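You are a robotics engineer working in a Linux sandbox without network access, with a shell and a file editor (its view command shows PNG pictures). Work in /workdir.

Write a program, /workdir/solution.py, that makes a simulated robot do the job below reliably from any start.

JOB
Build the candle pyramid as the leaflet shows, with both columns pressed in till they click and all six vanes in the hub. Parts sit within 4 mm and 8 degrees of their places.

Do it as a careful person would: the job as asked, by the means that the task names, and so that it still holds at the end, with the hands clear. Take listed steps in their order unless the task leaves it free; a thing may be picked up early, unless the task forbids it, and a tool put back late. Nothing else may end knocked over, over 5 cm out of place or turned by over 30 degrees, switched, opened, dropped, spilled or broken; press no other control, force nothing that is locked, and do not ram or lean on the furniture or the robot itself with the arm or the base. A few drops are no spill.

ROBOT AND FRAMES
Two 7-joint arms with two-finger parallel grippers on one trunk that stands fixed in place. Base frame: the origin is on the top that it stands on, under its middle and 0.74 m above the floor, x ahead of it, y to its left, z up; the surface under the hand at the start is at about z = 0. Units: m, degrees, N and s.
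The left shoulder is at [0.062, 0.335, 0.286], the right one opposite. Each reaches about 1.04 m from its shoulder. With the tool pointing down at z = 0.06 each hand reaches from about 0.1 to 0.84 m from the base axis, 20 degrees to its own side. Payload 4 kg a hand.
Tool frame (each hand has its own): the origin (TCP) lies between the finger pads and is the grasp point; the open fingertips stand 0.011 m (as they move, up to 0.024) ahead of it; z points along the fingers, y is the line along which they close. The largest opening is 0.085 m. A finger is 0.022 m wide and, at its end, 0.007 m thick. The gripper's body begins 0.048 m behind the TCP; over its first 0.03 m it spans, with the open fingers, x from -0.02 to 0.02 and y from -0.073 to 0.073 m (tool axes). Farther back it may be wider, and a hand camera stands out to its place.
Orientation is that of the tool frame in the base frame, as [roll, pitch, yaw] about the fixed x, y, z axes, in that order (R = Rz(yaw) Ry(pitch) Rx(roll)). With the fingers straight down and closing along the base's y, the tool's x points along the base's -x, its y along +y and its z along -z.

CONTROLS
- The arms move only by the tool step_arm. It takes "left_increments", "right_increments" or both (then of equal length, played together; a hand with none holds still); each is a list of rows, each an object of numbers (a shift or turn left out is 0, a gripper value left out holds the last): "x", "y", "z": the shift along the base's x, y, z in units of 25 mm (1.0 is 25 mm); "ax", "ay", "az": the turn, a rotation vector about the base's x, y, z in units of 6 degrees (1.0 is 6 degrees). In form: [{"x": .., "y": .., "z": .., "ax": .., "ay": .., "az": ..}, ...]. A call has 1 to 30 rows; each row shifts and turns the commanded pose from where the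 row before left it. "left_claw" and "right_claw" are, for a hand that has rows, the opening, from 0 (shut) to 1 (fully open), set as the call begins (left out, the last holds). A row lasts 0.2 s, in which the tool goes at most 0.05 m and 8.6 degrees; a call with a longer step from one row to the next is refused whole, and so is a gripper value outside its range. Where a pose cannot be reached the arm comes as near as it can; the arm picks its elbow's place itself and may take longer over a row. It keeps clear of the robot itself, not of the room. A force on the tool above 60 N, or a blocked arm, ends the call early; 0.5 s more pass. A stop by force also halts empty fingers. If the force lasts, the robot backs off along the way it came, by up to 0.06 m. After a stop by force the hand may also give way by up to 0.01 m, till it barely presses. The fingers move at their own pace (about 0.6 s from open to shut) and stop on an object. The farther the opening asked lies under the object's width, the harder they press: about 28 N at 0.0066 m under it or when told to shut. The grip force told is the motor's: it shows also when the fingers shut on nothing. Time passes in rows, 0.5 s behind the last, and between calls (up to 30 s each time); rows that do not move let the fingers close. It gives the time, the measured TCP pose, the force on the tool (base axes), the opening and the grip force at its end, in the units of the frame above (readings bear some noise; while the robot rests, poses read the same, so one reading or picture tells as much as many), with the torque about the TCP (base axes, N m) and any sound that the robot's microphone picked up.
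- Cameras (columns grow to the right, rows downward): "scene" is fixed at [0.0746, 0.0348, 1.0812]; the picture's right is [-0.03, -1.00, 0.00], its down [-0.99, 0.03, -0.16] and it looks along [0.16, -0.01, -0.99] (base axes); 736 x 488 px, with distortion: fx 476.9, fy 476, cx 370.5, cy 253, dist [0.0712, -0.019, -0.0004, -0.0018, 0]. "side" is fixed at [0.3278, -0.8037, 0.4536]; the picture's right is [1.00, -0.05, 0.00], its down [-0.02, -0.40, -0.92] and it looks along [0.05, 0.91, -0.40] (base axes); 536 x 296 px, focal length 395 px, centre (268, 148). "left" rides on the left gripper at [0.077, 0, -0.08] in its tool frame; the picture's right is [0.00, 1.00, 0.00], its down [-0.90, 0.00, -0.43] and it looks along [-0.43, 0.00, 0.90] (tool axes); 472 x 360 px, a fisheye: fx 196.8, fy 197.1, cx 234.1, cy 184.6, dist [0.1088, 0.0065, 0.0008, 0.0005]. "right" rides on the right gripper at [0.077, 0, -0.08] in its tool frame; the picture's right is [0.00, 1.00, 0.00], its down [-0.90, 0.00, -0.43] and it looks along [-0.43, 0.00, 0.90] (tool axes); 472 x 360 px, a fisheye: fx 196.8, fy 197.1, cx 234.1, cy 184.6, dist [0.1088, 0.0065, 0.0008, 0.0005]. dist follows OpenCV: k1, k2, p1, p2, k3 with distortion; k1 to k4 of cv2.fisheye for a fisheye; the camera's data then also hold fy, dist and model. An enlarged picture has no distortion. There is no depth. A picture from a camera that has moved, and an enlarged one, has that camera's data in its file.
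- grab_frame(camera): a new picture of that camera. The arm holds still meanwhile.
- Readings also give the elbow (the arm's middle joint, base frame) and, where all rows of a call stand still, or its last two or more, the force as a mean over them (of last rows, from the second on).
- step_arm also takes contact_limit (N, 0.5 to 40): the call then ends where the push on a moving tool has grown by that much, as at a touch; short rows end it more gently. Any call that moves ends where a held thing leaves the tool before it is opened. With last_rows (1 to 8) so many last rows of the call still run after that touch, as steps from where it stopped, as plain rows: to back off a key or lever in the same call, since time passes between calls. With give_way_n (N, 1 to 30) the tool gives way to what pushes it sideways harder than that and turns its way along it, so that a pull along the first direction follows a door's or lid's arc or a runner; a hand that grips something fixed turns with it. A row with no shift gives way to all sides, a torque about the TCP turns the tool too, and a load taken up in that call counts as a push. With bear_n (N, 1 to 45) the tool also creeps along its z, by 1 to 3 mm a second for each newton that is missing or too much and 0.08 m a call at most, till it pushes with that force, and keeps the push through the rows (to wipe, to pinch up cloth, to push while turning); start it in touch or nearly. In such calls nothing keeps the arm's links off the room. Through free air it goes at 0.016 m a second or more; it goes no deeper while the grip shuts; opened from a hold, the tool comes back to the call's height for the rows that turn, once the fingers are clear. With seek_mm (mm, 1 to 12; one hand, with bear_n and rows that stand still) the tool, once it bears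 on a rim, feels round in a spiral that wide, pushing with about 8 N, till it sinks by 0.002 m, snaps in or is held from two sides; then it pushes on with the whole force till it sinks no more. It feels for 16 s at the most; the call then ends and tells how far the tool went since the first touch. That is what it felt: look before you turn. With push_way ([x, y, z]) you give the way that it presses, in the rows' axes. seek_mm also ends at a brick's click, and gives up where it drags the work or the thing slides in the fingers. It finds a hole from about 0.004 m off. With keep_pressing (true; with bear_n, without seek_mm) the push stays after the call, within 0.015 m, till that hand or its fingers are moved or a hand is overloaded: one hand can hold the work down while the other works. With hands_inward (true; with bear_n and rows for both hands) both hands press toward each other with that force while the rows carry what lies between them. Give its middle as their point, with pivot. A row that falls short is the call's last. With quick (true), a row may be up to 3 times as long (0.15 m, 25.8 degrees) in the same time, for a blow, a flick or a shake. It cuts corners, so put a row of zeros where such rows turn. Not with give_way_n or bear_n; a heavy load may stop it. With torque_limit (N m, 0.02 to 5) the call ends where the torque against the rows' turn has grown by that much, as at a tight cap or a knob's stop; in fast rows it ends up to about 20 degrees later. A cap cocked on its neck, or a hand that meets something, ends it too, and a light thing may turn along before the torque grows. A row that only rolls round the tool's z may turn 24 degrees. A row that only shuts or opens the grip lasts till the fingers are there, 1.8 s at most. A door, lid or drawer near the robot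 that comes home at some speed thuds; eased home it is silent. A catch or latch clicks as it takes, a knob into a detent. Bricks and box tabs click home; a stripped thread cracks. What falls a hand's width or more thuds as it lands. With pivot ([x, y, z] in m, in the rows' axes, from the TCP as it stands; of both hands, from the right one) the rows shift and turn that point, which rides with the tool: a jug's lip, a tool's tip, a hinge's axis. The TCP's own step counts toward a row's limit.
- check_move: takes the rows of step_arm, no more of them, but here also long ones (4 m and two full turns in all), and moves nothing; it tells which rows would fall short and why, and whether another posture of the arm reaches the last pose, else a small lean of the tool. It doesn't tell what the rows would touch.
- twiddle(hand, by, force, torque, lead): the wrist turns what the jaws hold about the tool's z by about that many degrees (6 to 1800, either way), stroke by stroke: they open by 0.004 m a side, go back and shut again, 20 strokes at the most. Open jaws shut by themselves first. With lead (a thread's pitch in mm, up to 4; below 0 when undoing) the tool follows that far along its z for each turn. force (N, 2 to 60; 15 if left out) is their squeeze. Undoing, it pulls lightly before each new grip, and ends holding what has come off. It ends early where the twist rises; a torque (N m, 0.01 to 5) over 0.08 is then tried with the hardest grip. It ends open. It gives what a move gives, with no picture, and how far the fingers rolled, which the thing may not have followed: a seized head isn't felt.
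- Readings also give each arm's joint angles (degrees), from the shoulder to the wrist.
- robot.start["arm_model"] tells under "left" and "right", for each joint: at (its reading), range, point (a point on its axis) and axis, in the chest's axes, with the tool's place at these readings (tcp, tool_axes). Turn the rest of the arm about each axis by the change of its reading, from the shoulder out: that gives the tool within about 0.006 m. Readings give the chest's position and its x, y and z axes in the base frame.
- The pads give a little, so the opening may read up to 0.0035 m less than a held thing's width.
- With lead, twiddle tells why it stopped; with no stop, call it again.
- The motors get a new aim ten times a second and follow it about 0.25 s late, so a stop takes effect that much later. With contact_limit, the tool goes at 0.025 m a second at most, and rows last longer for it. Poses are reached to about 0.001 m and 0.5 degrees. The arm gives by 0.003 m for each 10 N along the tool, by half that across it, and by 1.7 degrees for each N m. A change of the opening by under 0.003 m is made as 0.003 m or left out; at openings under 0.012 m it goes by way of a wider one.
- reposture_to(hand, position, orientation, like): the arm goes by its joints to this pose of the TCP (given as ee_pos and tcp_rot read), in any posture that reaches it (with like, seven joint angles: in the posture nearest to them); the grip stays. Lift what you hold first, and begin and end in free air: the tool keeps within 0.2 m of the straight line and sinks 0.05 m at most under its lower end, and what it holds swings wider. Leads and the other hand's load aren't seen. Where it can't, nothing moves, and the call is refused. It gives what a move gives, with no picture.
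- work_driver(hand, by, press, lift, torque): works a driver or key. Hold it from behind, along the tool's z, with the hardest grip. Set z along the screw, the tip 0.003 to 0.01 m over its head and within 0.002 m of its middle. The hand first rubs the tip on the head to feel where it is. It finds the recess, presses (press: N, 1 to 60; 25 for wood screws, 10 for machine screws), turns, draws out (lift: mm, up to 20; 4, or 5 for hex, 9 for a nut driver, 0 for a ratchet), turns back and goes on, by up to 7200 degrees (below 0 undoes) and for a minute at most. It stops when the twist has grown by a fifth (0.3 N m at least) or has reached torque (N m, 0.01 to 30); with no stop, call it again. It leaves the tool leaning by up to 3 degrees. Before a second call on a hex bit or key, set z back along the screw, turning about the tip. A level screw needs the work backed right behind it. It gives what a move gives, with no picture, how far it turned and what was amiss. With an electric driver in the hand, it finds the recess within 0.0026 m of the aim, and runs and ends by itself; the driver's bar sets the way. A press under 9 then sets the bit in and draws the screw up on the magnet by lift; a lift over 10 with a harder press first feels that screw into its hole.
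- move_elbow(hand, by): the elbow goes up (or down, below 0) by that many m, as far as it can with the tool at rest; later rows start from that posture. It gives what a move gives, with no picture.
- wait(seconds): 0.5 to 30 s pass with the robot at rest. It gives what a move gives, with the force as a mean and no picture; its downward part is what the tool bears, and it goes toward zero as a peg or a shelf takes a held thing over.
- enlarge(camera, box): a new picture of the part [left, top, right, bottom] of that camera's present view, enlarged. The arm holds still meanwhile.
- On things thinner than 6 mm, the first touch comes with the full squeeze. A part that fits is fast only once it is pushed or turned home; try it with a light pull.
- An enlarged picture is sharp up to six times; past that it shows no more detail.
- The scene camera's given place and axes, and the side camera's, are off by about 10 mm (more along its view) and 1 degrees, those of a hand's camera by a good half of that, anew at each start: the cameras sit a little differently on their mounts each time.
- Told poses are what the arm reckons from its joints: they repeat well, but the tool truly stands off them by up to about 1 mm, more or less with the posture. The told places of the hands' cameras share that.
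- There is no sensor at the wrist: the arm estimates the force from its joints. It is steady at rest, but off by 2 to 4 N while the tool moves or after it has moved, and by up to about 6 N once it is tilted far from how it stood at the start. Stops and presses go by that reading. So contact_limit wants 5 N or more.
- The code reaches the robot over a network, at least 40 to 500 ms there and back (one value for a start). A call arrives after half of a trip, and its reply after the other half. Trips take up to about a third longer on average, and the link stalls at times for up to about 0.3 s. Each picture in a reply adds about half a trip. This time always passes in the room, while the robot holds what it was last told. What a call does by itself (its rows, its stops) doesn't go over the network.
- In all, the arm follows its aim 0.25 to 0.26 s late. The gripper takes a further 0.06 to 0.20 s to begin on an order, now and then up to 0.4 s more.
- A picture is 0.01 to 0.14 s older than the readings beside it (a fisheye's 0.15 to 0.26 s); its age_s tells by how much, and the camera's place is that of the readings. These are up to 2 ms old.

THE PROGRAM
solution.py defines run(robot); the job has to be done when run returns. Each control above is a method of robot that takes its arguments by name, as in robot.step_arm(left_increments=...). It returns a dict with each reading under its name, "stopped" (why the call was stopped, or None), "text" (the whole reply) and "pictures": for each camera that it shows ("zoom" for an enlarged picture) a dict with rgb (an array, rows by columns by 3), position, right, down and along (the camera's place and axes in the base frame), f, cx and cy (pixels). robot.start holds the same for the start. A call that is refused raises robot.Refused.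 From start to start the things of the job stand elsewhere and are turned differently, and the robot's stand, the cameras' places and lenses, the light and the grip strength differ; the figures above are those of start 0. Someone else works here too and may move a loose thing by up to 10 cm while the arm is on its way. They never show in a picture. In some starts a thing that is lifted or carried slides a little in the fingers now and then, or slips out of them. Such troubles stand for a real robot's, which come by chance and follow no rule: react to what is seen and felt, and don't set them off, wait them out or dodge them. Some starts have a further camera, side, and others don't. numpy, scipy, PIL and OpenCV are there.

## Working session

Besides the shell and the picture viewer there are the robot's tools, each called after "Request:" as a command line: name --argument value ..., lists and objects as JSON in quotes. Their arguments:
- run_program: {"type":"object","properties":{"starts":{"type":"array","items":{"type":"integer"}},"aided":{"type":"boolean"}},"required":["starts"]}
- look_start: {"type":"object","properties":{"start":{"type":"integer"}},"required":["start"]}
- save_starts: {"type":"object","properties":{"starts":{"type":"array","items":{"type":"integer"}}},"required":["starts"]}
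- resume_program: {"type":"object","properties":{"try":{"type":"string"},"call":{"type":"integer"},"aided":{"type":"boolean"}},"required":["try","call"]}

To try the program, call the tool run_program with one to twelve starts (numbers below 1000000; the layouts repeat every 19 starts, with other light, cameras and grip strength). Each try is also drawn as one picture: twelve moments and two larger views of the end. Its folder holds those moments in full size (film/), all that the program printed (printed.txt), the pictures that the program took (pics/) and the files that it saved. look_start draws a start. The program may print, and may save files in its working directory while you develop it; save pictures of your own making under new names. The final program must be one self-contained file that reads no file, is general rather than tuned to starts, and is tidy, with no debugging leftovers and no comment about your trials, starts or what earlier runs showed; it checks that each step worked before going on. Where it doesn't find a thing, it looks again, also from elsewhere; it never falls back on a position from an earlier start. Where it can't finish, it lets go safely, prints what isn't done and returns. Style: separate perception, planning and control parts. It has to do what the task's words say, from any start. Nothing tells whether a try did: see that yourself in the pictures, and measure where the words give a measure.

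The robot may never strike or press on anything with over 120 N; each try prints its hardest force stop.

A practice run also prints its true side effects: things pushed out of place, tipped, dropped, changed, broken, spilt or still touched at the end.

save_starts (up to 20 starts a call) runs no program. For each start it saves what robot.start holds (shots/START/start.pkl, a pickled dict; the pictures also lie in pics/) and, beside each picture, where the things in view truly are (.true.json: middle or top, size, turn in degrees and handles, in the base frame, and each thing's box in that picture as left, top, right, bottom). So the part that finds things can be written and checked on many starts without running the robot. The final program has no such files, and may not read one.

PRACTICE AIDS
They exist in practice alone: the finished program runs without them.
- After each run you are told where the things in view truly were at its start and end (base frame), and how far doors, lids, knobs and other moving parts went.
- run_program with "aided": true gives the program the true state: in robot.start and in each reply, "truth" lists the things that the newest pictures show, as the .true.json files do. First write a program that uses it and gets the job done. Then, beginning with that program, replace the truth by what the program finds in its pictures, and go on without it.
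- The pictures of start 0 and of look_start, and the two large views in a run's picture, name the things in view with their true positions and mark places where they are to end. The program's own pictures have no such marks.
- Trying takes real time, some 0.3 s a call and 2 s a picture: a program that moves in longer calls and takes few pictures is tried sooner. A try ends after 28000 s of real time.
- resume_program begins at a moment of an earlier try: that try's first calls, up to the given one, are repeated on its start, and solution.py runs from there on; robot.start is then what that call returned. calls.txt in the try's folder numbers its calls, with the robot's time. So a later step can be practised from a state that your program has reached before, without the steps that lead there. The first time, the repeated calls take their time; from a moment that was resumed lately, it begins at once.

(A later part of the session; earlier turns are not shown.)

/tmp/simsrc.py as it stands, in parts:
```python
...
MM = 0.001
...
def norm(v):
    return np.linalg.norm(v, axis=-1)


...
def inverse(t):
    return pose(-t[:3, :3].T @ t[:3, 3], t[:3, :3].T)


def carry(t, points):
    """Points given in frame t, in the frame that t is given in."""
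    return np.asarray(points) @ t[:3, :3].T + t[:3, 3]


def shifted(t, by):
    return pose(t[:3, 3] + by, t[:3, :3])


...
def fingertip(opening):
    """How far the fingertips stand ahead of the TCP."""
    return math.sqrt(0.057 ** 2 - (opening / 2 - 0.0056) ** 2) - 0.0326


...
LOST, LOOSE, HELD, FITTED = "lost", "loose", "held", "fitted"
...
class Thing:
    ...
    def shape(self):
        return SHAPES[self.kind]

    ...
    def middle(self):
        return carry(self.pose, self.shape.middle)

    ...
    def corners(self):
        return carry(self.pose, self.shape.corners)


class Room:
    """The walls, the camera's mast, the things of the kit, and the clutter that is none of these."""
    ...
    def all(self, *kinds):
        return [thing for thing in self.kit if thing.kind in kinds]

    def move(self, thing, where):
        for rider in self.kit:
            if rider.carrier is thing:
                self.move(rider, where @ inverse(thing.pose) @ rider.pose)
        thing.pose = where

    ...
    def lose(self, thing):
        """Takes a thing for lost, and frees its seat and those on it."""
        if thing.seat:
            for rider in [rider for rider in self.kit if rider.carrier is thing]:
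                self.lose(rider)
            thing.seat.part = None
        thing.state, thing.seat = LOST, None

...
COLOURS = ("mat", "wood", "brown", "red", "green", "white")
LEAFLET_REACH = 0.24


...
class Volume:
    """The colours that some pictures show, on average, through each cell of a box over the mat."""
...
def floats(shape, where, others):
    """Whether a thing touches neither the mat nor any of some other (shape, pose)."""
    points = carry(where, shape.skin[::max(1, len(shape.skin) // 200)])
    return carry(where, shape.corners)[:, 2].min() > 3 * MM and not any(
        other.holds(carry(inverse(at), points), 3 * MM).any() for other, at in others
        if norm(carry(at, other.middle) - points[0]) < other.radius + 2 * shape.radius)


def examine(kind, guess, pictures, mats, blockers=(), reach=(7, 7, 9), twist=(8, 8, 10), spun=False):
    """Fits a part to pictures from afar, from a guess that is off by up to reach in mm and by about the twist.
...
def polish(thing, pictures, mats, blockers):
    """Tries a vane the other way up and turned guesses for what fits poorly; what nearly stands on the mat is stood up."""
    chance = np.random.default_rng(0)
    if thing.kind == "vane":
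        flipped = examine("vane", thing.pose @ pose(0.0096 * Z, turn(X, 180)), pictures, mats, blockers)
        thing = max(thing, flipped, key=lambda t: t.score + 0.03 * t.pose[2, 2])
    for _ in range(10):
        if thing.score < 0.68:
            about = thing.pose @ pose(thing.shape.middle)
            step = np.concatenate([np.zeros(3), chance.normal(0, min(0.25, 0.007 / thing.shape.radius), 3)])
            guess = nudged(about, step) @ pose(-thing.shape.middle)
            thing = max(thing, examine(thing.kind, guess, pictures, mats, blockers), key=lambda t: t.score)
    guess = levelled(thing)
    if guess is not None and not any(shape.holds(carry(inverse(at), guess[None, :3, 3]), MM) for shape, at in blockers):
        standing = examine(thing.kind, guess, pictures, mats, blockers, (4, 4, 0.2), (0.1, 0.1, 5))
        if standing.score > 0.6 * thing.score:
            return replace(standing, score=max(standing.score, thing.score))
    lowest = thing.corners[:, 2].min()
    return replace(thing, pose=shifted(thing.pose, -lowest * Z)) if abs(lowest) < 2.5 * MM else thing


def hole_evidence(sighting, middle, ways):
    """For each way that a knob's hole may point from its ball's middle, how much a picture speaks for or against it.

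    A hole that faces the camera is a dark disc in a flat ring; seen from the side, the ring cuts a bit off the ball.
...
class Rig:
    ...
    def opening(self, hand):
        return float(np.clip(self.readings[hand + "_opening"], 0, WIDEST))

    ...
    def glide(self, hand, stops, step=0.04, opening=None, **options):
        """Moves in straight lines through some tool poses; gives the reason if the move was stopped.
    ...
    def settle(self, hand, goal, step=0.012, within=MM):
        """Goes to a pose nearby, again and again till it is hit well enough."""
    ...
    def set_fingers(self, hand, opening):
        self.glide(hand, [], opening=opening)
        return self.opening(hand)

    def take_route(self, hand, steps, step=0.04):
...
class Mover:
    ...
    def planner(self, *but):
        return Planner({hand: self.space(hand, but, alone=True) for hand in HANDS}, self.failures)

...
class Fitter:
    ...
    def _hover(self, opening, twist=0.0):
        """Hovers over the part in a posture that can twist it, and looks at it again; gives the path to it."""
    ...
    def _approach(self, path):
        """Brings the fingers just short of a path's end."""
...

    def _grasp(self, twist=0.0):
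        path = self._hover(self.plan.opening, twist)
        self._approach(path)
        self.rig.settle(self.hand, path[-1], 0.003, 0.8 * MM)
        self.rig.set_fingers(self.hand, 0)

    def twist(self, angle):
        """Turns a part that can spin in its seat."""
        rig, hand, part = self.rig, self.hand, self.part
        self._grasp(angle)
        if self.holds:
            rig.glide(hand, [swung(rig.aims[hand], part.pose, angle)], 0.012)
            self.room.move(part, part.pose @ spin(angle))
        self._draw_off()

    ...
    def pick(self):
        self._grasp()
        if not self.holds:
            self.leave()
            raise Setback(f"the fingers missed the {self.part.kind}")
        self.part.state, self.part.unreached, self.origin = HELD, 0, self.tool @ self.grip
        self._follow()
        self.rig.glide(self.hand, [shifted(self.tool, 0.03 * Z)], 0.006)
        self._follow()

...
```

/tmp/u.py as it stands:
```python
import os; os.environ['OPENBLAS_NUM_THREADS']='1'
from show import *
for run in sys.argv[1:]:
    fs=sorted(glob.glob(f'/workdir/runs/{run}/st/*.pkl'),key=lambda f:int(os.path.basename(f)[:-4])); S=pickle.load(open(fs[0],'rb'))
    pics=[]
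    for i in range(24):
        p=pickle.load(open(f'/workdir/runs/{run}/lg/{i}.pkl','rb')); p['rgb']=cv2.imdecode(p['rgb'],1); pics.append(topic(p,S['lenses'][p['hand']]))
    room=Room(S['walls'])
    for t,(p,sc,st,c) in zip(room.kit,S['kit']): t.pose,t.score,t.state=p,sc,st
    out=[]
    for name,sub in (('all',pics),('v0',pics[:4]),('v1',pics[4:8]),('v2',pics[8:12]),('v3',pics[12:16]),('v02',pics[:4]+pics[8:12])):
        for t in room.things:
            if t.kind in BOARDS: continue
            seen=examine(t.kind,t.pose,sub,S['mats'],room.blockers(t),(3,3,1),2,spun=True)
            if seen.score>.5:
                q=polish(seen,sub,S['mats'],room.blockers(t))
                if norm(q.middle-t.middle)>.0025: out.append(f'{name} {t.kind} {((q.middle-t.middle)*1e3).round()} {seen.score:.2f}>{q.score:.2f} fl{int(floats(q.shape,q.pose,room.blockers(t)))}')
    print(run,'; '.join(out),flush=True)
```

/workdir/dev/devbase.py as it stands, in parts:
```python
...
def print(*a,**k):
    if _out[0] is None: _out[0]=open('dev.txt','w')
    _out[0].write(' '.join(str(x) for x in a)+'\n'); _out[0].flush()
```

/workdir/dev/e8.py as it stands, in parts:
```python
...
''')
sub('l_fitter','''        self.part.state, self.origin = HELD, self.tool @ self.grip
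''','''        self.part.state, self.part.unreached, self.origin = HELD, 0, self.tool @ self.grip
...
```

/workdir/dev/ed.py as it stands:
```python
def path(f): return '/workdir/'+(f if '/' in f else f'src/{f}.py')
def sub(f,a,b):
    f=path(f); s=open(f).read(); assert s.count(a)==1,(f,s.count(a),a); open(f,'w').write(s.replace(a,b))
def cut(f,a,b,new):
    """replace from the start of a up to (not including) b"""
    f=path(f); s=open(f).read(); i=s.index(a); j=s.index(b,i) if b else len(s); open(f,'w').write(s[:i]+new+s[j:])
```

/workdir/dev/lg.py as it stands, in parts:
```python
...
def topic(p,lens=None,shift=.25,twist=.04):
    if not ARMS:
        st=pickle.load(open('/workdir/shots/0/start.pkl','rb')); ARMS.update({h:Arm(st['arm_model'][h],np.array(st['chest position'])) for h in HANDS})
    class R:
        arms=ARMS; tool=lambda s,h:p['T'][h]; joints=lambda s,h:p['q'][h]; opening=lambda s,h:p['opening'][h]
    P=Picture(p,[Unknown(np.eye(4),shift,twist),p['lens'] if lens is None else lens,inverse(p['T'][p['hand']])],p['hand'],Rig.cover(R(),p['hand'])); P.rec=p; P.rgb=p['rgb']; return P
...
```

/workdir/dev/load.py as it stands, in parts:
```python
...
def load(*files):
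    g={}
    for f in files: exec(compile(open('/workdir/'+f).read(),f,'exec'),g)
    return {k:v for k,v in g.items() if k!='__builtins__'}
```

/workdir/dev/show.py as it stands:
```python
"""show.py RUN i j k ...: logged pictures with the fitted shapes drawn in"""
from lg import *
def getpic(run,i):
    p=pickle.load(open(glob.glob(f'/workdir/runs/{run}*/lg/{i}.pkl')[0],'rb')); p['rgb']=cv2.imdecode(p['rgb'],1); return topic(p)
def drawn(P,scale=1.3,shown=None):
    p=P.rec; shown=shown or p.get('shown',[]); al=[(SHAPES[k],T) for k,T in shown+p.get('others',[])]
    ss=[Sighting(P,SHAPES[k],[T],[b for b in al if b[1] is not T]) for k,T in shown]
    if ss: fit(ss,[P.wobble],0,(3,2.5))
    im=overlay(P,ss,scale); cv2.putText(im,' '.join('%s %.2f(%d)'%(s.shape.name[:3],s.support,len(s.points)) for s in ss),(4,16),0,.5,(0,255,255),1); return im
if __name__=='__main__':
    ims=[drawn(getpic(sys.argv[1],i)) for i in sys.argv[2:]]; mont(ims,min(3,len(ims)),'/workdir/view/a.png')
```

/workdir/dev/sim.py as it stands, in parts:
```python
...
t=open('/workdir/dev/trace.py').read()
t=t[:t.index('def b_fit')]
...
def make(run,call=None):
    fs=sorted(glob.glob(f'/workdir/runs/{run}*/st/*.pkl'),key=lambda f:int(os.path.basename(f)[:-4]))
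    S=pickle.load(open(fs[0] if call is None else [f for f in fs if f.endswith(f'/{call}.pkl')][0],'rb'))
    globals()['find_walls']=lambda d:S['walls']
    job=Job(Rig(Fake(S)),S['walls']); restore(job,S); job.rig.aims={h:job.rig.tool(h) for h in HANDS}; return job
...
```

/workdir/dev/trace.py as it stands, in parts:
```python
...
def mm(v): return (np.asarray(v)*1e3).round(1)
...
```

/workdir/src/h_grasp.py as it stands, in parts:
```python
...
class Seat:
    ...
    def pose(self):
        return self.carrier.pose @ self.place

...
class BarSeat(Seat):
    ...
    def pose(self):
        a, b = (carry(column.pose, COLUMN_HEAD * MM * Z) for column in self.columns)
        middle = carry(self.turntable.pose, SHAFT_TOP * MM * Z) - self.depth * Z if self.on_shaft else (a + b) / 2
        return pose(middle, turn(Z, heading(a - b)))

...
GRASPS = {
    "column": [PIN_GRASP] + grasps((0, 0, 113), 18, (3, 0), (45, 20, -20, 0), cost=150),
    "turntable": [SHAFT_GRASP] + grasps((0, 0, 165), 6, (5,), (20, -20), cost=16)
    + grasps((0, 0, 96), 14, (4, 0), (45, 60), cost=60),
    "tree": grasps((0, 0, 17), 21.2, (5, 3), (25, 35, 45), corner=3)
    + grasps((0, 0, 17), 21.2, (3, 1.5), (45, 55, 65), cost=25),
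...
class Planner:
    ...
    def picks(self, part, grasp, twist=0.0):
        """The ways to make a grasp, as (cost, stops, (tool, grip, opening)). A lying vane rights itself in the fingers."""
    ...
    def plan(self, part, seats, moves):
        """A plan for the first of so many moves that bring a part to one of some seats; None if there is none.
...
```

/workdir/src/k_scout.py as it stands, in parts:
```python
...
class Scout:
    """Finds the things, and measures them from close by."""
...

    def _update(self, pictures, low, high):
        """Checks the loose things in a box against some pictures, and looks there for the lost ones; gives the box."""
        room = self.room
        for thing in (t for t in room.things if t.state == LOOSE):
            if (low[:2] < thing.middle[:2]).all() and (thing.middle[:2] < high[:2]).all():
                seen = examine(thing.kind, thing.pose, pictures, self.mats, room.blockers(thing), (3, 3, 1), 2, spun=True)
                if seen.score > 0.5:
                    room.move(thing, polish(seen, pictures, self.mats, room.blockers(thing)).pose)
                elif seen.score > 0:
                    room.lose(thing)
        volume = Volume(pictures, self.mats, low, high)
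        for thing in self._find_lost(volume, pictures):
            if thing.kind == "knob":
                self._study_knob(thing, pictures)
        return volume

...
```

```bash
cd /workdir/dev; grep -n "^RESTS" -A8 ../src/*.py | cut -c1-170; grep -n "^def resting" -A8 ../src/*.py | cut -c1-170; cat > /tmp/g.py <<'EOF'
import sys; sys.argv=sys.argv[:1]
exec(open('/workdir/dev/sim.py').read().split("if __name__")[0])
job=make('036_start92'); v=min(job.room.all('vane'),key=lambda t:norm(t.middle-[.34,.33,0]))
T=pose(np.array([0.3429,0.3294,0.0376])+job.rig.offsets['left'],Rotation.from_euler('xyz',[-174.0,-8.4,-144.9],degrees=True).as_matrix())
print('offsets',job.rig.offsets)
G=inverse(v.pose)@T; print('actual in vane frame',mm(G[:3,3]),G[:3,2],G[:3,1],'tip',mm(carry(T,fingertip(.0079)*Z)),mm(carry(G,fingertip(.0079)*Z)))
pl=job.mover.planner(v)
for g in GRASPS['vane'][:9]:
    for c,_,(tool,grip,op) in sorted(pl.picks(v,g),key=lambda o:o[0])[:3]:
        W=v.pose@tool; print('%.0f %.0f'%(g.cost,c),mm(W[:3,3]),Rotation.from_matrix(W[:3,:3]).as_euler('xyz',degrees=True).round(1),'open',mm(op),'tip',mm(carry(W,fingertip(.0079)*Z)))
EOF
python3 /tmp/g.py
```

```text
../src/c_kit.py:80:RESTS = {"base": [(0, 0)], "holder": [(0, 0)], "rack": [(0, 0)], "turntable": [(0, 0), (0, 31), (0, 103)],
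../src/c_kit.py-81-         "hub": [(0, 0), (0, 180), (0, 90)], "bar": [(0, 0), (90, 0)], "column": [(0, 0), (0, 90)],
../src/c_kit.py-82-         "vane": [(-34, 9), (0, 0), (89, 0), (-89, 0), (150, 0)], "candle": [(0, 0), (0, 90)],
../src/c_kit.py-83-         "tree": [(0, 0), (0, 99), (0, 72)], "toadstool": [(0, 0), (0, 81), (0, 180)], "knob": [(0, 0), (0, 180)]}
../src/c_kit.py-84-
../src/c_kit.py-85-
../src/c_kit.py-86-def resting(kind, roll, pitch, level=0.0):
../src/c_kit.py-87-    """The pose of a part that rests at some level, with its middle over the origin."""
../src/c_kit.py-88-    rot, shape = turn(Y, pitch) @ turn(X, roll), SHAPES[kind]
../src/c_kit.py:86:def resting(kind, roll, pitch, level=0.0):
../src/c_kit.py-87-    """The pose of a part that rests at some level, with its middle over the origin."""
../src/c_kit.py-88-    rot, shape = turn(Y, pitch) @ turn(X, roll), SHAPES[kind]
../src/c_kit.py-89-    return pose([*-(rot @ shape.middle)[:2], level - (shape.corners @ rot[2]).min()], rot)
../src/c_kit.py-90-
../src/c_kit.py-91-
../src/c_kit.py-92-BALL = Shape("ball", [turned(rounded(65, 0, -75, 75, 5), "white", sides=10)], spacing=0.05)
../src/c_kit.py-93-PILLAR = Shape("pillar", [turned([(53, 0), (53, 290)], "white", sides=12)], spacing=0.05)
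../src/c_kit.py-94-MAST = Shape("mast", [turned([(50, 0), (50, 54), (36, 89)], "dark", sides=16), block((-110, 73), (-26, 26), (89, 107)),
offsets {'left': array([ 0.   , -0.001,  0.001]), 'right': array([-0.   ,  0.001, -0.   ])}
actual in vane frame [  8.4 -12.4  24.6] [ 0.006  0.507 -0.862] [-0.001  0.862  0.507] tip [341.9 324.6  14.2] [ 8.5 -0.   3.6]
0 55 [343.5 333.1  35. ] [-165.5   -8.7 -145. ] open 24.9 tip [344.  326.1  11.7]
0 66 [343.5 333.1  35. ] [-165.5   -8.7 -145. ] open 18.9 tip [344.  326.1  11.7]
0 101 [345.7 330.2  35.6] [-175.5   -8.7 -145. ] open 25.7 tip [343.7 326.5  11.6]
8 48 [338.8 333.1  34.4] [-157.8    0.5 -141.2] open 24.0 tip [344.7 326.1  11.8]
8 52 [340.5 330.9  35.3] [-165.7    1.  -142.5] open 24.9 tip [344.5 326.4  11.7]
8 58 [338.8 333.1  34.4] [-157.8    0.5 -141.2] open 18.0 tip [344.7 326.1  11.8]
8 103 [348.6 332.2  34.8] [-175.3  -18.7 -145.8] open 25.7 tip [343.3 326.2  11.7]
8 115 [348.6 332.2  34.8] [-175.3  -18.7 -145.8] open 19.7 tip [343.3 326.2  11.7]
6 54 [343.2 333.7  35.8] [-165.5   -8.7 -145. ] open 24.1 tip [343.8 326.7  12.5]
6 65 [343.2 333.7  35.8] [-165.5   -8.7 -145. ] open 18.1 tip [343.8 326.7  12.5]
6 101 [345.4 330.7  36.4] [-175.5   -8.7 -145. ] open 26.8 tip [343.5 327.1  12.4]
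14 46 [338.4 333.6  35.2] [-157.8    0.5 -141.2] open 24.5 tip [344.3 326.5  12.6]
14 51 [340.1 331.4  36.1] [-165.7    1.  -142.5] open 25.6 tip [344.1 326.9  12.5]
14 57 [338.4 333.6  35.2] [-157.8    0.5 -141.2] open 18.5 tip [344.3 326.5  12.6]
14 102 [348.5 332.9  35.5] [-175.3  -18.7 -145.8] open 26.8 tip [343.2 326.8  12.5]
14 114 [348.5 332.9  35.5] [-175.3  -18.7 -145.8] open 20.8 tip [343.2 326.8  12.5]
10 53 [343.  334.3  36.6] [-165.5   -8.7 -145. ] open 24.8 tip [343.6 327.2  13.3]
10 64 [343.  334.3  36.6] [-165.5   -8.7 -145. ] open 18.8 tip [343.6 327.2  13.3]
10 100 [345.2 331.3  37.2] [-175.5   -8.7 -145. ] open 25.6 tip [343.2 327.6  13.2]
18 45 [338. 334.  36.] [-157.8    0.5 -141.2] open 23.5 tip [343.9 327.   13.4]
18 50 [339.7 331.8  36.9] [-165.7    1.  -142.5] open 24.2 tip [343.7 327.3  13.3]
18 55 [338. 334.  36.] [-157.8    0.5 -141.2] open 17.5 tip [343.9 327.   13.4]
18 101 [348.4 333.5  36.3] [-175.3  -18.7 -145.8] open 27.8 tip [343.1 327.5  13.3]
18 113 [348.4 333.5  36.3] [-175.3  -18.7 -145.8] open 21.8 tip [343.1 327.5  13.3]
```

```bash
cd /workdir/dev; cat > /tmp/e.py <<'EOF'
from ed import *
sub('f_find','''    return carry(where, shape.corners)[:, 2].min() > 3 * MM and not any(''','''    return carry(where, shape.corners)[:, 2].min() > GROUNDED and not any(''')
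sub('f_find','LEAFLET_REACH = 0.24\n','LEAFLET_REACH, GROUNDED = 0.24, 2.5 * MM\n')
sub('f_find','''    lowest = thing.corners[:, 2].min()
    return replace(thing, pose=shifted(thing.pose, -lowest * Z)) if abs(lowest) < 2.5 * MM else thing
''','''    lowest = thing.corners[:, 2].min()
    guess = shifted(thing.pose, -lowest * Z)
    if floats(thing.shape, thing.pose, blockers):
        lying = examine(thing.kind, guess, pictures, mats, blockers, (7, 7, 0.2), (1, 1, 5), spun=True)
        return max(thing, lying, key=lambda t: t.score)
    return replace(thing, pose=guess) if abs(lowest) < GROUNDED else thing
''')
sub('f_find','''"""Tries a vane the other way up and turned guesses for what fits poorly; what nearly stands on the mat is stood up."""''',
'''"""Tries a vane the other way up, turned guesses for what fits poorly, and a place on the mat for what is just off it."""''')
sub('l_fitter','''    def _grasp(self, twist=0.0):
        path = self._hover(self.plan.opening, twist)
        self._approach(path)
        self.rig.settle(self.hand, path[-1], 0.003, 0.8 * MM)
        self.rig.set_fingers(self.hand, 0)
''','''    def _grasp(self, twist=0.0):
        """Shuts the fingers on the part; whether they hold it. A stop by force halts them with nothing between them."""
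        path = self._hover(self.plan.opening, twist)
        self._approach(path)
        self.rig.settle(self.hand, path[-1], 0.003, 0.8 * MM)
        return not self.rig.set_fingers(self.hand, 0) and self.holds
''')
sub('l_fitter','''        self._grasp(angle)
        if self.holds:
''','''        if self._grasp(angle):
''')
sub('l_fitter','''        self._grasp()
        if not self.holds:
''','''        if not self._grasp():
''')
sub('i_control','''        self.glide(hand, [], opening=opening)
        return self.opening(hand)
''','''        """Opens or shuts a hand where it is; gives the reason if that was stopped."""
        return self.glide(hand, [], opening=opening)
''')
EOF
PYTHONPATH=.:$PYTHONPATH python3 /tmp/e.py; grep -n "set_fingers" ../src/*.py trace.py sim.py; awk 'length>126{print FILENAME": "$0}' ../src/*.py
sed -i 's/if norm(q.middle-t.middle)>.0025:/if t.kind=="vane" and np.abs(q.corners-t.corners)[:,2].max()>.002:/; s/{((q.middle-t.middle)\*1e3).round()}/{((q.middle-t.middle)*1e3).round()} dz{np.abs(q.corners-t.corners)[:,2].max()*1e3:.1f} low{q.corners[:,2].min()*1e3:.1f}/' /tmp/u.py
(PYTHONPATH=.:$PYTHONPATH python3 /tmp/u.py 036_start92 035_start92 028_start73 027_start38 027_start40 029_start68 > /tmp/u1.txt 2>&1 & PYTHONPATH=.:$PYTHONPATH python3 /tmp/u.py 028_start45 029_start67 029_start71 028_start65 029_start72 028_start57 > /tmp/u2.txt 2>&1; wait); cat /tmp/u1.txt /tmp/u2.txt
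```

```text
../src/i_control.py:109:    def set_fingers(self, hand, opening):
../src/l_fitter.py:50:        rig.set_fingers(hand, opening)
../src/l_fitter.py:77:        return not self.rig.set_fingers(self.hand, 0) and self.holds
../src/l_fitter.py:92:        rig.set_fingers(hand, 0)
../src/l_fitter.py:254:        rig.set_fingers(hand, max(self.plan.grasp.release, rig.opening(hand) + 0.004))
036_start92 v0 vane [-1.  1.  1.] dz2.4 low0.0 0.85>0.85 fl0; v1 vane [1. 1. 3.] dz29.4 low0.0 0.59>0.92 fl0
035_start92 all vane [-1.  1. -2.] dz3.5 low-3.3 0.64>0.68 fl0; v0 vane [-2.  0.  1.] dz2.0 low0.0 0.87>0.87 fl0; v3 vane [ 3. -3.  1.] dz2.8 low0.0 0.61>0.66 fl0; v02 vane [-1.  1.  1.] dz4.0 low0.0 0.67>0.67 fl0
028_start73 v2 vane [ 1. -0.  2.] dz4.9 low0.0 0.59>0.61 fl0
027_start38 v0 vane [-1. -0.  1.] dz2.0 low0.0 0.59>0.59 fl0; v2 vane [1. 0. 5.] dz12.6 low-3.5 0.66>0.68 fl0; v2 vane [-1. -0.  1.] dz2.9 low0.0 0.87>0.87 fl0; v2 vane [ 3. -1.  3.] dz6.5 low0.0 0.56>0.62 fl0; v02 vane [-1. -0.  1.] dz2.5 low0.0 0.83>0.83 fl0
027_start40 
029_start68 v0 vane [0. 1. 1.] dz3.6 low0.0 0.68>0.68 fl0
028_start45 all vane [ 0. -1.  0.] dz2.2 low8.8 0.70>0.70 fl0; v1 vane [-1. -2.  5.] dz32.1 low0.0 0.74>0.79 fl0; v2 vane [-1.  0.  1.] dz2.5 low0.0 0.86>0.86 fl0; v02 vane [ 0. -1.  1.] dz2.1 low9.2 0.98>0.98 fl0
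029_start67 v0 vane [ 0. -0.  1.] dz2.7 low0.0 0.81>0.81 fl0; v3 vane [-2.  1. -2.] dz3.7 low-3.4 0.54>0.59 fl0
029_start71 v0 vane [ 1. -5. -6.] dz30.5 low-9.5 0.93>0.90 fl0; v2 vane [ 0. -0.  1.] dz2.4 low0.0 0.93>0.93 fl0
028_start65 v0 vane [ 0. -1.  1.] dz2.0 low0.0 0.93>0.93 fl0
029_start72 
028_start57 v0 vane [ 0. -0.  1.] dz2.0 low0.0 0.93>0.93 fl0
```

```bash
cd /workdir/dev; cat > /tmp/e.py <<'EOF'
from ed import *
cut('k_scout','    def _update(self, pictures, low, high):','        volume = Volume(pictures, self.mats, low, high)','''    def _review(self, thing, pictures):
        """Checks a loose thing against some pictures; its pose is kept unless it has moved or another fits much better."""
        blockers = self.room.blockers(thing)
        seen = examine(thing.kind, thing.pose, pictures, self.mats, blockers, (3, 3, 1), 2, spun=True)
        if seen.score > 0.5:
            best = polish(seen, pictures, self.mats, blockers)
            if best.score > seen.score + 0.1 or norm((seen.corners - thing.corners)[:, :2]).max() > 3 * MM:
                self.room.move(thing, best.pose)
        elif seen.score > 0:
            self.room.lose(thing)

    def _update(self, pictures, low, high):
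        """Checks the loose things in a box against some pictures, and looks there for the lost ones; gives the box."""
        for thing in self.room.things:
            if thing.state == LOOSE and (low[:2] < thing.middle[:2]).all() and (thing.middle[:2] < high[:2]).all():
                self._review(thing, pictures)
''')
EOF
PYTHONPATH=.:$PYTHONPATH python3 /tmp/e.py; sed -n '/def _review/,/def survey/p' ../src/k_scout.py; awk 'length>126{print FILENAME": "$0}' ../src/*.py
cat > /tmp/u.py <<'EOF'
import os; os.environ['OPENBLAS_NUM_THREADS']='1'
from show import *
for run in sys.argv[1:]:
    fs=sorted(glob.glob(f'/workdir/runs/{run}/st/*.pkl'),key=lambda f:int(os.path.basename(f)[:-4])); S=pickle.load(open(fs[0],'rb'))
    pics=[]
    for i in range(24):
        p=pickle.load(open(f'/workdir/runs/{run}/lg/{i}.pkl','rb')); p['rgb']=cv2.imdecode(p['rgb'],1); pics.append(topic(p,S['lenses'][p['hand']]))
    out=[]
    for name,sub in (('all',pics),('v0',pics[:4]),('v02',pics[:4]+pics[8:12]),('v135',pics[4:8]+pics[12:16]+pics[20:24])):
        room=Room(S['walls']); sc=Scout(None,room,None); sc.mats=S['mats']
        for t,(p,s,st,c) in zip(room.kit,S['kit']): t.pose,t.score,t.state=p,s,st
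        for t in room.things:
            c,m=t.corners,t.middle; sc._review(t,sub)
            if t.state==LOST: out.append(f'{name} {t.kind} lost')
            elif np.abs(c-t.corners)[:,2].max()>.0015: out.append(f'{name} {t.kind} {((t.middle-m)*1e3).round()} dz{np.abs(c-t.corners)[:,2].max()*1e3:.1f}')
    print(run,'; '.join(o for o in out if 'lost' not in o or o.startswith('all')),flush=True)
EOF
(PYTHONPATH=.:$PYTHONPATH python3 /tmp/u.py 036_start92 035_start92 028_start73 027_start38 027_start40 029_start68 > /tmp/u1.txt 2>&1 & PYTHONPATH=.:$PYTHONPATH python3 /tmp/u.py 028_start45 029_start67 029_start71 028_start65 029_start72 028_start57 > /tmp/u2.txt 2>&1; wait); cat /tmp/u1.txt /tmp/u2.txt
```

```text
    def _review(self, thing, pictures):
        """Checks a loose thing against some pictures; its pose is kept unless it has moved or another fits much better."""
        blockers = self.room.blockers(thing)
        seen = examine(thing.kind, thing.pose, pictures, self.mats, blockers, (3, 3, 1), 2, spun=True)
        if seen.score > 0.5:
            best = polish(seen, pictures, self.mats, blockers)
            if best.score > seen.score + 0.1 or norm((seen.corners - thing.corners)[:, :2]).max() > 3 * MM:
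                self.room.move(thing, best.pose)
        elif seen.score > 0:
            self.room.lose(thing)

    def _update(self, pictures, low, high):
        """Checks the loose things in a box against some pictures, and looks there for the lost ones; gives the box."""
        for thing in self.room.things:
            if thing.state == LOOSE and (low[:2] < thing.middle[:2]).all() and (thing.middle[:2] < high[:2]).all():
                self._review(thing, pictures)
        volume = Volume(pictures, self.mats, low, high)
        for thing in self._find_lost(volume, pictures):
            if thing.kind == "knob":
                self._study_knob(thing, pictures)
        return volume

    def survey(self, turned_by=0.0):
036_start92 v0 bar [-0.  3.  2.] dz4.9; v0 vane [-2.  2. -0.] dz1.8; v135 vane [-7. -2.  7.] dz22.9
035_start92 all tree lost; v0 vane [-2.  2. -1.] dz1.9; v135 vane [-3.  1.  3.] dz24.0
028_start73 
027_start38 
027_start40 
029_start68 v0 bar [1. 0. 0.] dz4.2; v02 holder [1. 2. 4.] dz7.0
028_start45 
029_start67 v135 vane [ 0. -0.  2.] dz5.0
029_start71 
028_start65 
029_start72 
028_start57 v02 knob [4. 5. 1.] dz4.6
```

```bash
cd /workdir; ls; ls dev src; wc -l src/*.py solution.py; cmp solution.py /tmp/final_033.py && echo same; ls dev/resume.txt; cat dev/simall.sh
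```

```text
dev
pics
runs
shots
solution.py
src
start0
view
dev:
base.py
build.py
c1.py
c2.py
cf.py
col.py
d1.py
d10.py
d11.py
d12.py
d13.py
d14.py
d15.py
d16.py
d17.py
d18.py
d19.py
d2.py
d3.py
d4.py
d5.py
d6.py
d7.py
d8.py
d9.py
dbg.py
devbase.py
drop.py
dropall.sh
e1.py
e2.py
e3.py
e4.py
e5.py
e6.py
e7.py
e8.py
e9.py
e_1.py
ed.py
el.py
el2.py
exp.py
f1.py
f2.py
fake.py
fin.py
ins.py
ins2.py
ins3.py
k0.py
k1.py
kin.py
kn.py
lg.py
load.py
mont.py
mv.py
p1.py
p2.py
p3.py
p4.py
p5.py
p6.py
r1.py
rp.py
s1.py
sh1.py
sh2.py
sh3.py
show.py
sim.py
simall.sh
sm.py
sv.py
sv2.py
t1.py
tools.py
tr1.py
tr2.py
tr3.py
trace.py
v1.py
v2.py
v3.py
v4.py
v5.py
v6.py
v7.py
vs.py
w1.py
wl.py
x1.py
x2.py
x3.py

src:
a_geometry.py
b_shapes_core.py
c_kit.py
d_fit.py
e_room.py
f_find.py
g_motion.py
h_grasp.py
i_control.py
j_mover.py
k_scout.py
l_fitter.py
m_job.py
   149 src/a_geometry.py
   154 src/b_shapes_core.py
   146 src/c_kit.py
   254 src/d_fit.py
   149 src/e_room.py
   449 src/f_find.py
   309 src/g_motion.py
   508 src/h_grasp.py
   164 src/i_control.py
   109 src/j_mover.py
   225 src/k_scout.py
   309 src/l_fitter.py
   199 src/m_job.py
  3115 solution.py
  6239 total
same
#!/bin/bash
# simall.sh RUN...: offline builds, two at a time
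mkdir -p /tmp/so; cd /workdir/dev
printf '%s\n' "$@" | xargs -P2 -I{} sh -c 'mkdir -p /tmp/so/{}; python3 -u sim.py {} > /tmp/so/{}/dev.txt 2>&1'ls: cannot access 'dev/resume.txt': No such file or directory
```

```bash
cd /workdir; awk 'length>126{print FILENAME": "FNR}' src/*.py; cat dev/sim.py | head -80; cd dev; time ./simall.sh 028_start63 029_start72; tail -n 15 /tmp/so/028_start63/dev.txt /tmp/so/029_start72/dev.txt
```

```text
"""offline kinematic stand-in: python3 sim.py RUN CALL  (perception is taken as perfect)"""
import os,sys; os.environ['OPENBLAS_NUM_THREADS']='1'
import pickle,glob,time,traceback
src=''.join(open(f).read() for f in sorted(glob.glob('/workdir/src/*.py')))
open('/tmp/simsrc.py','w').write(src); exec(compile(src,'/tmp/simsrc.py','exec'))
np.set_printoptions(precision=3,suppress=True,linewidth=220)
LOG=[None]*4; CALLS=[0]; TAG=['']
def dd(a,b): return (difference(a,b)*[1e3,1e3,1e3,57.3,57.3,57.3]).round(2)
WIDTH={}
class Fake:
    class Refused(Exception): pass
    def __init__(s,S):
        s.start=dict(S['readings']); s.start['pictures']={'scene':None}
        s.r={k:v for k,v in s.start.items() if k not in('pictures','arm_model')}; s.r['text']=''; s.r['stopped']=None
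        s.arm={h:Arm(s.start['arm_model'][h],np.array(s.start['chest position'])) for h in HANDS}
    def set(s,h,q,T):
        s.r[h+'_joint angles']=q; s.r[h+'_ee_pos']=T[:3,3]; s.r[h+'_tcp_rot']=Rotation.from_matrix(T[:3,:3]).as_euler('xyz',degrees=True)
    def step_arm(s,**a):
        CALLS[0]+=1; s.r['text']=''
        for h in HANDS:
            if h+'_increments' in a:
                T=pose(s.r[h+'_ee_pos'],Rotation.from_euler('xyz',s.r[h+'_tcp_rot'],degrees=True).as_matrix()); Ts=[]
                for r in a[h+'_increments']:
                    N=pose(T[:3,3]+.025*np.array([r.get(k,0) for k in 'xyz']),Rotation.from_rotvec([6*r.get(k,0) for k in('ax','ay','az')],degrees=True).as_matrix()@T[:3,:3]); Ts+=line(T,N); T=N; s.r['t']+=.2
                q=s.arm[h].follow(np.array(s.r[h+'_joint angles']),Ts)
                if q is None: print('  !! cannot follow',h,np.round(s.r[h+'_joint angles'])); s.r['t']+=.7; return dict(s.r,stopped='blocked')
                s.set(h,q[-1],T)
                if h+'_claw' in a: s.r[h+'_opening']=a[h+'_claw']*.085 or WIDTH[h]
        s.r['t']+=.7; return dict(s.r)
    def reposture_to(s,hand,position,orientation,like):
        CALLS[0]+=1; s.r['t']+=1+np.abs(np.array(like)-s.r[hand+'_joint angles']).max()/20; s.set(hand,np.array(like),s.arm[hand].tool(np.array(like))); return dict(s.r)
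Scout.confirm=lambda s,h,p:True
Scout.measure=lambda s,*a:(1.,1.,1.)
for n in('first_survey','survey','search','inspect'): setattr(Scout,n,lambda s,*a:None)
_sd=Fitter.leave
def lg(s):
    _sd(s); p=s.part; p.state=LOOSE
    if True:
        up=p.pose[2,:3]; best=None
        for rest in sum(RANKED_RESTS[p.kind],[]):
            for way in [rest,*SETTLING.get((p.kind,rest),())]:
                R=resting(p.kind,*way); a=angle_between(R[2,:3],up) if p.kind in SPINS else abs(lean(R)-lean(p.pose))
                if best is None or a<best[0]: best=a,rest,R
        if best[0]<5:
            R=best[2]; k=0 if p.kind in SPINS else 2
            site=pose(p.middle*[1,1,0],turn(Z,heading(p.pose[:3,k])-heading(R[:3,k])))
            p.pose=site@resting(p.kind,*best[1]); print(' settled to',best[1])
Fitter.leave=lg
def sink(s,stage,push,tw=()):
    h=s._height(stage); g=shifted(s.rig.aims[s.hand],-min(push,h)*stage.pose[:3,2]); s.rig.press(s.hand,g,*(swung(g,stage.pose,a) for a in tw)); s.rig.clicks+=push-h>.004; return s._height(stage)
Fitter._sink=sink
_fi=Fitter.__init__
def fi(s,scout,plan): _fi(s,scout,plan); WIDTH[plan.hand]=plan.grasp.width
Fitter.__init__=fi
t=open('/workdir/dev/trace.py').read()
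t=t[:t.index('def b_fit')]
t='\n'.join(l for l in t.split('\n') if not l.startswith(("wrapm(Scout,'confirm'","wrapm(Scout,'measure'","wrapm(Scout,'inspect'","wrapm(Rig,'press'","wrapm(Fitter,'_enter'","wrapm(Fitter,'insert'","wrapm(Fitter,'pick'","for n in('first_s")))
exec(t)
def make(run,call=None):
    fs=sorted(glob.glob(f'/workdir/runs/{run}*/st/*.pkl'),key=lambda f:int(os.path.basename(f)[:-4]))
    S=pickle.load(open(fs[0] if call is None else [f for f in fs if f.endswith(f'/{call}.pkl')][0],'rb'))
    globals()['find_walls']=lambda d:S['walls']
    job=Job(Rig(Fake(S)),S['walls']); restore(job,S); job.rig.aims={h:job.rig.tool(h) for h in HANDS}; return job
if __name__=='__main__':
    d='/workdir/runs/sim_'+sys.argv[1].replace('sim_','')+'/st'; os.makedirs(d,exist_ok=True)
    wrapm(Job,'advance',None,lambda s:pickle.dump(state(s),open(d+'/%d.pkl'%CALLS[0],'wb')))
    Job.PATIENCE=3; job=make(*sys.argv[1:]); job.build(); job.finish(); print('END t %.0f cpu %.0f'%(job.rig.readings['t'],time.process_time()))
==> /tmp/so/028_start63/dev.txt <==

PLAN t1074 c492 vane [138.8 201.5   7.2] lean 38 right Seat cost 48/253 tilt 24 side -17 cpu 55
 park left True t1077 c493
 watch True t1106 c506 side 40 (own -30) elev 29 dist 0.27 cpu 0.5

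PLAN t1121 c515 vane [342.1 202.3  21.8] lean 5 left Seat cost 10/113 tilt 5 side -90 cpu 57
 park right True t1146 c525
 watch True t1159 c529 side -159 (own -90) elev 27 dist 0.28 cpu 1.4

PLAN t1173 c538 vane [272.2 202.5  21.9] lean 6 left Seat cost 18/138 tilt 5 side -90 cpu 60
 watch True t1220 c557 side -79 (own 30) elev 15 dist 0.34 cpu 1.5
 park left True t1238 c567
 park right True t1246 c571
The pyramid is built.
END t 1246 cpu 63

==> /tmp/so/029_start72/dev.txt <==
PLAN t1016 c480 vane [360.  480.    7.2] lean 35 left Seat cost 18/121 tilt 34 side 6 cpu 66
 watch True t1052 c494 side -61 (own -135) elev 26 dist 0.28 cpu 1.5

PLAN t1066 c503 vane [193.4 396.3   7.1] lean 38 right Spot cost 30/442 tilt 26 side -115 cpu 82
 park left True t1070 c504
 LOSE vane held [ 160.  -100.     9.5]
 settled to (-34, 9)

PLAN t1101 c517 vane [ 160.  -100.     7.2] lean 35 left Seat cost 10/141 tilt 15 side -90 cpu 84
 park right True t1105 c518
 watch True t1133 c529 side -81 (own 165) elev 26 dist 0.28 cpu 0.4
 park left True t1152 c539
 park right True t1156 c540
The pyramid is built.
END t 1156 cpu 86
real	1m26.265s
user	2m28.485s
sys	0m0.326s
```

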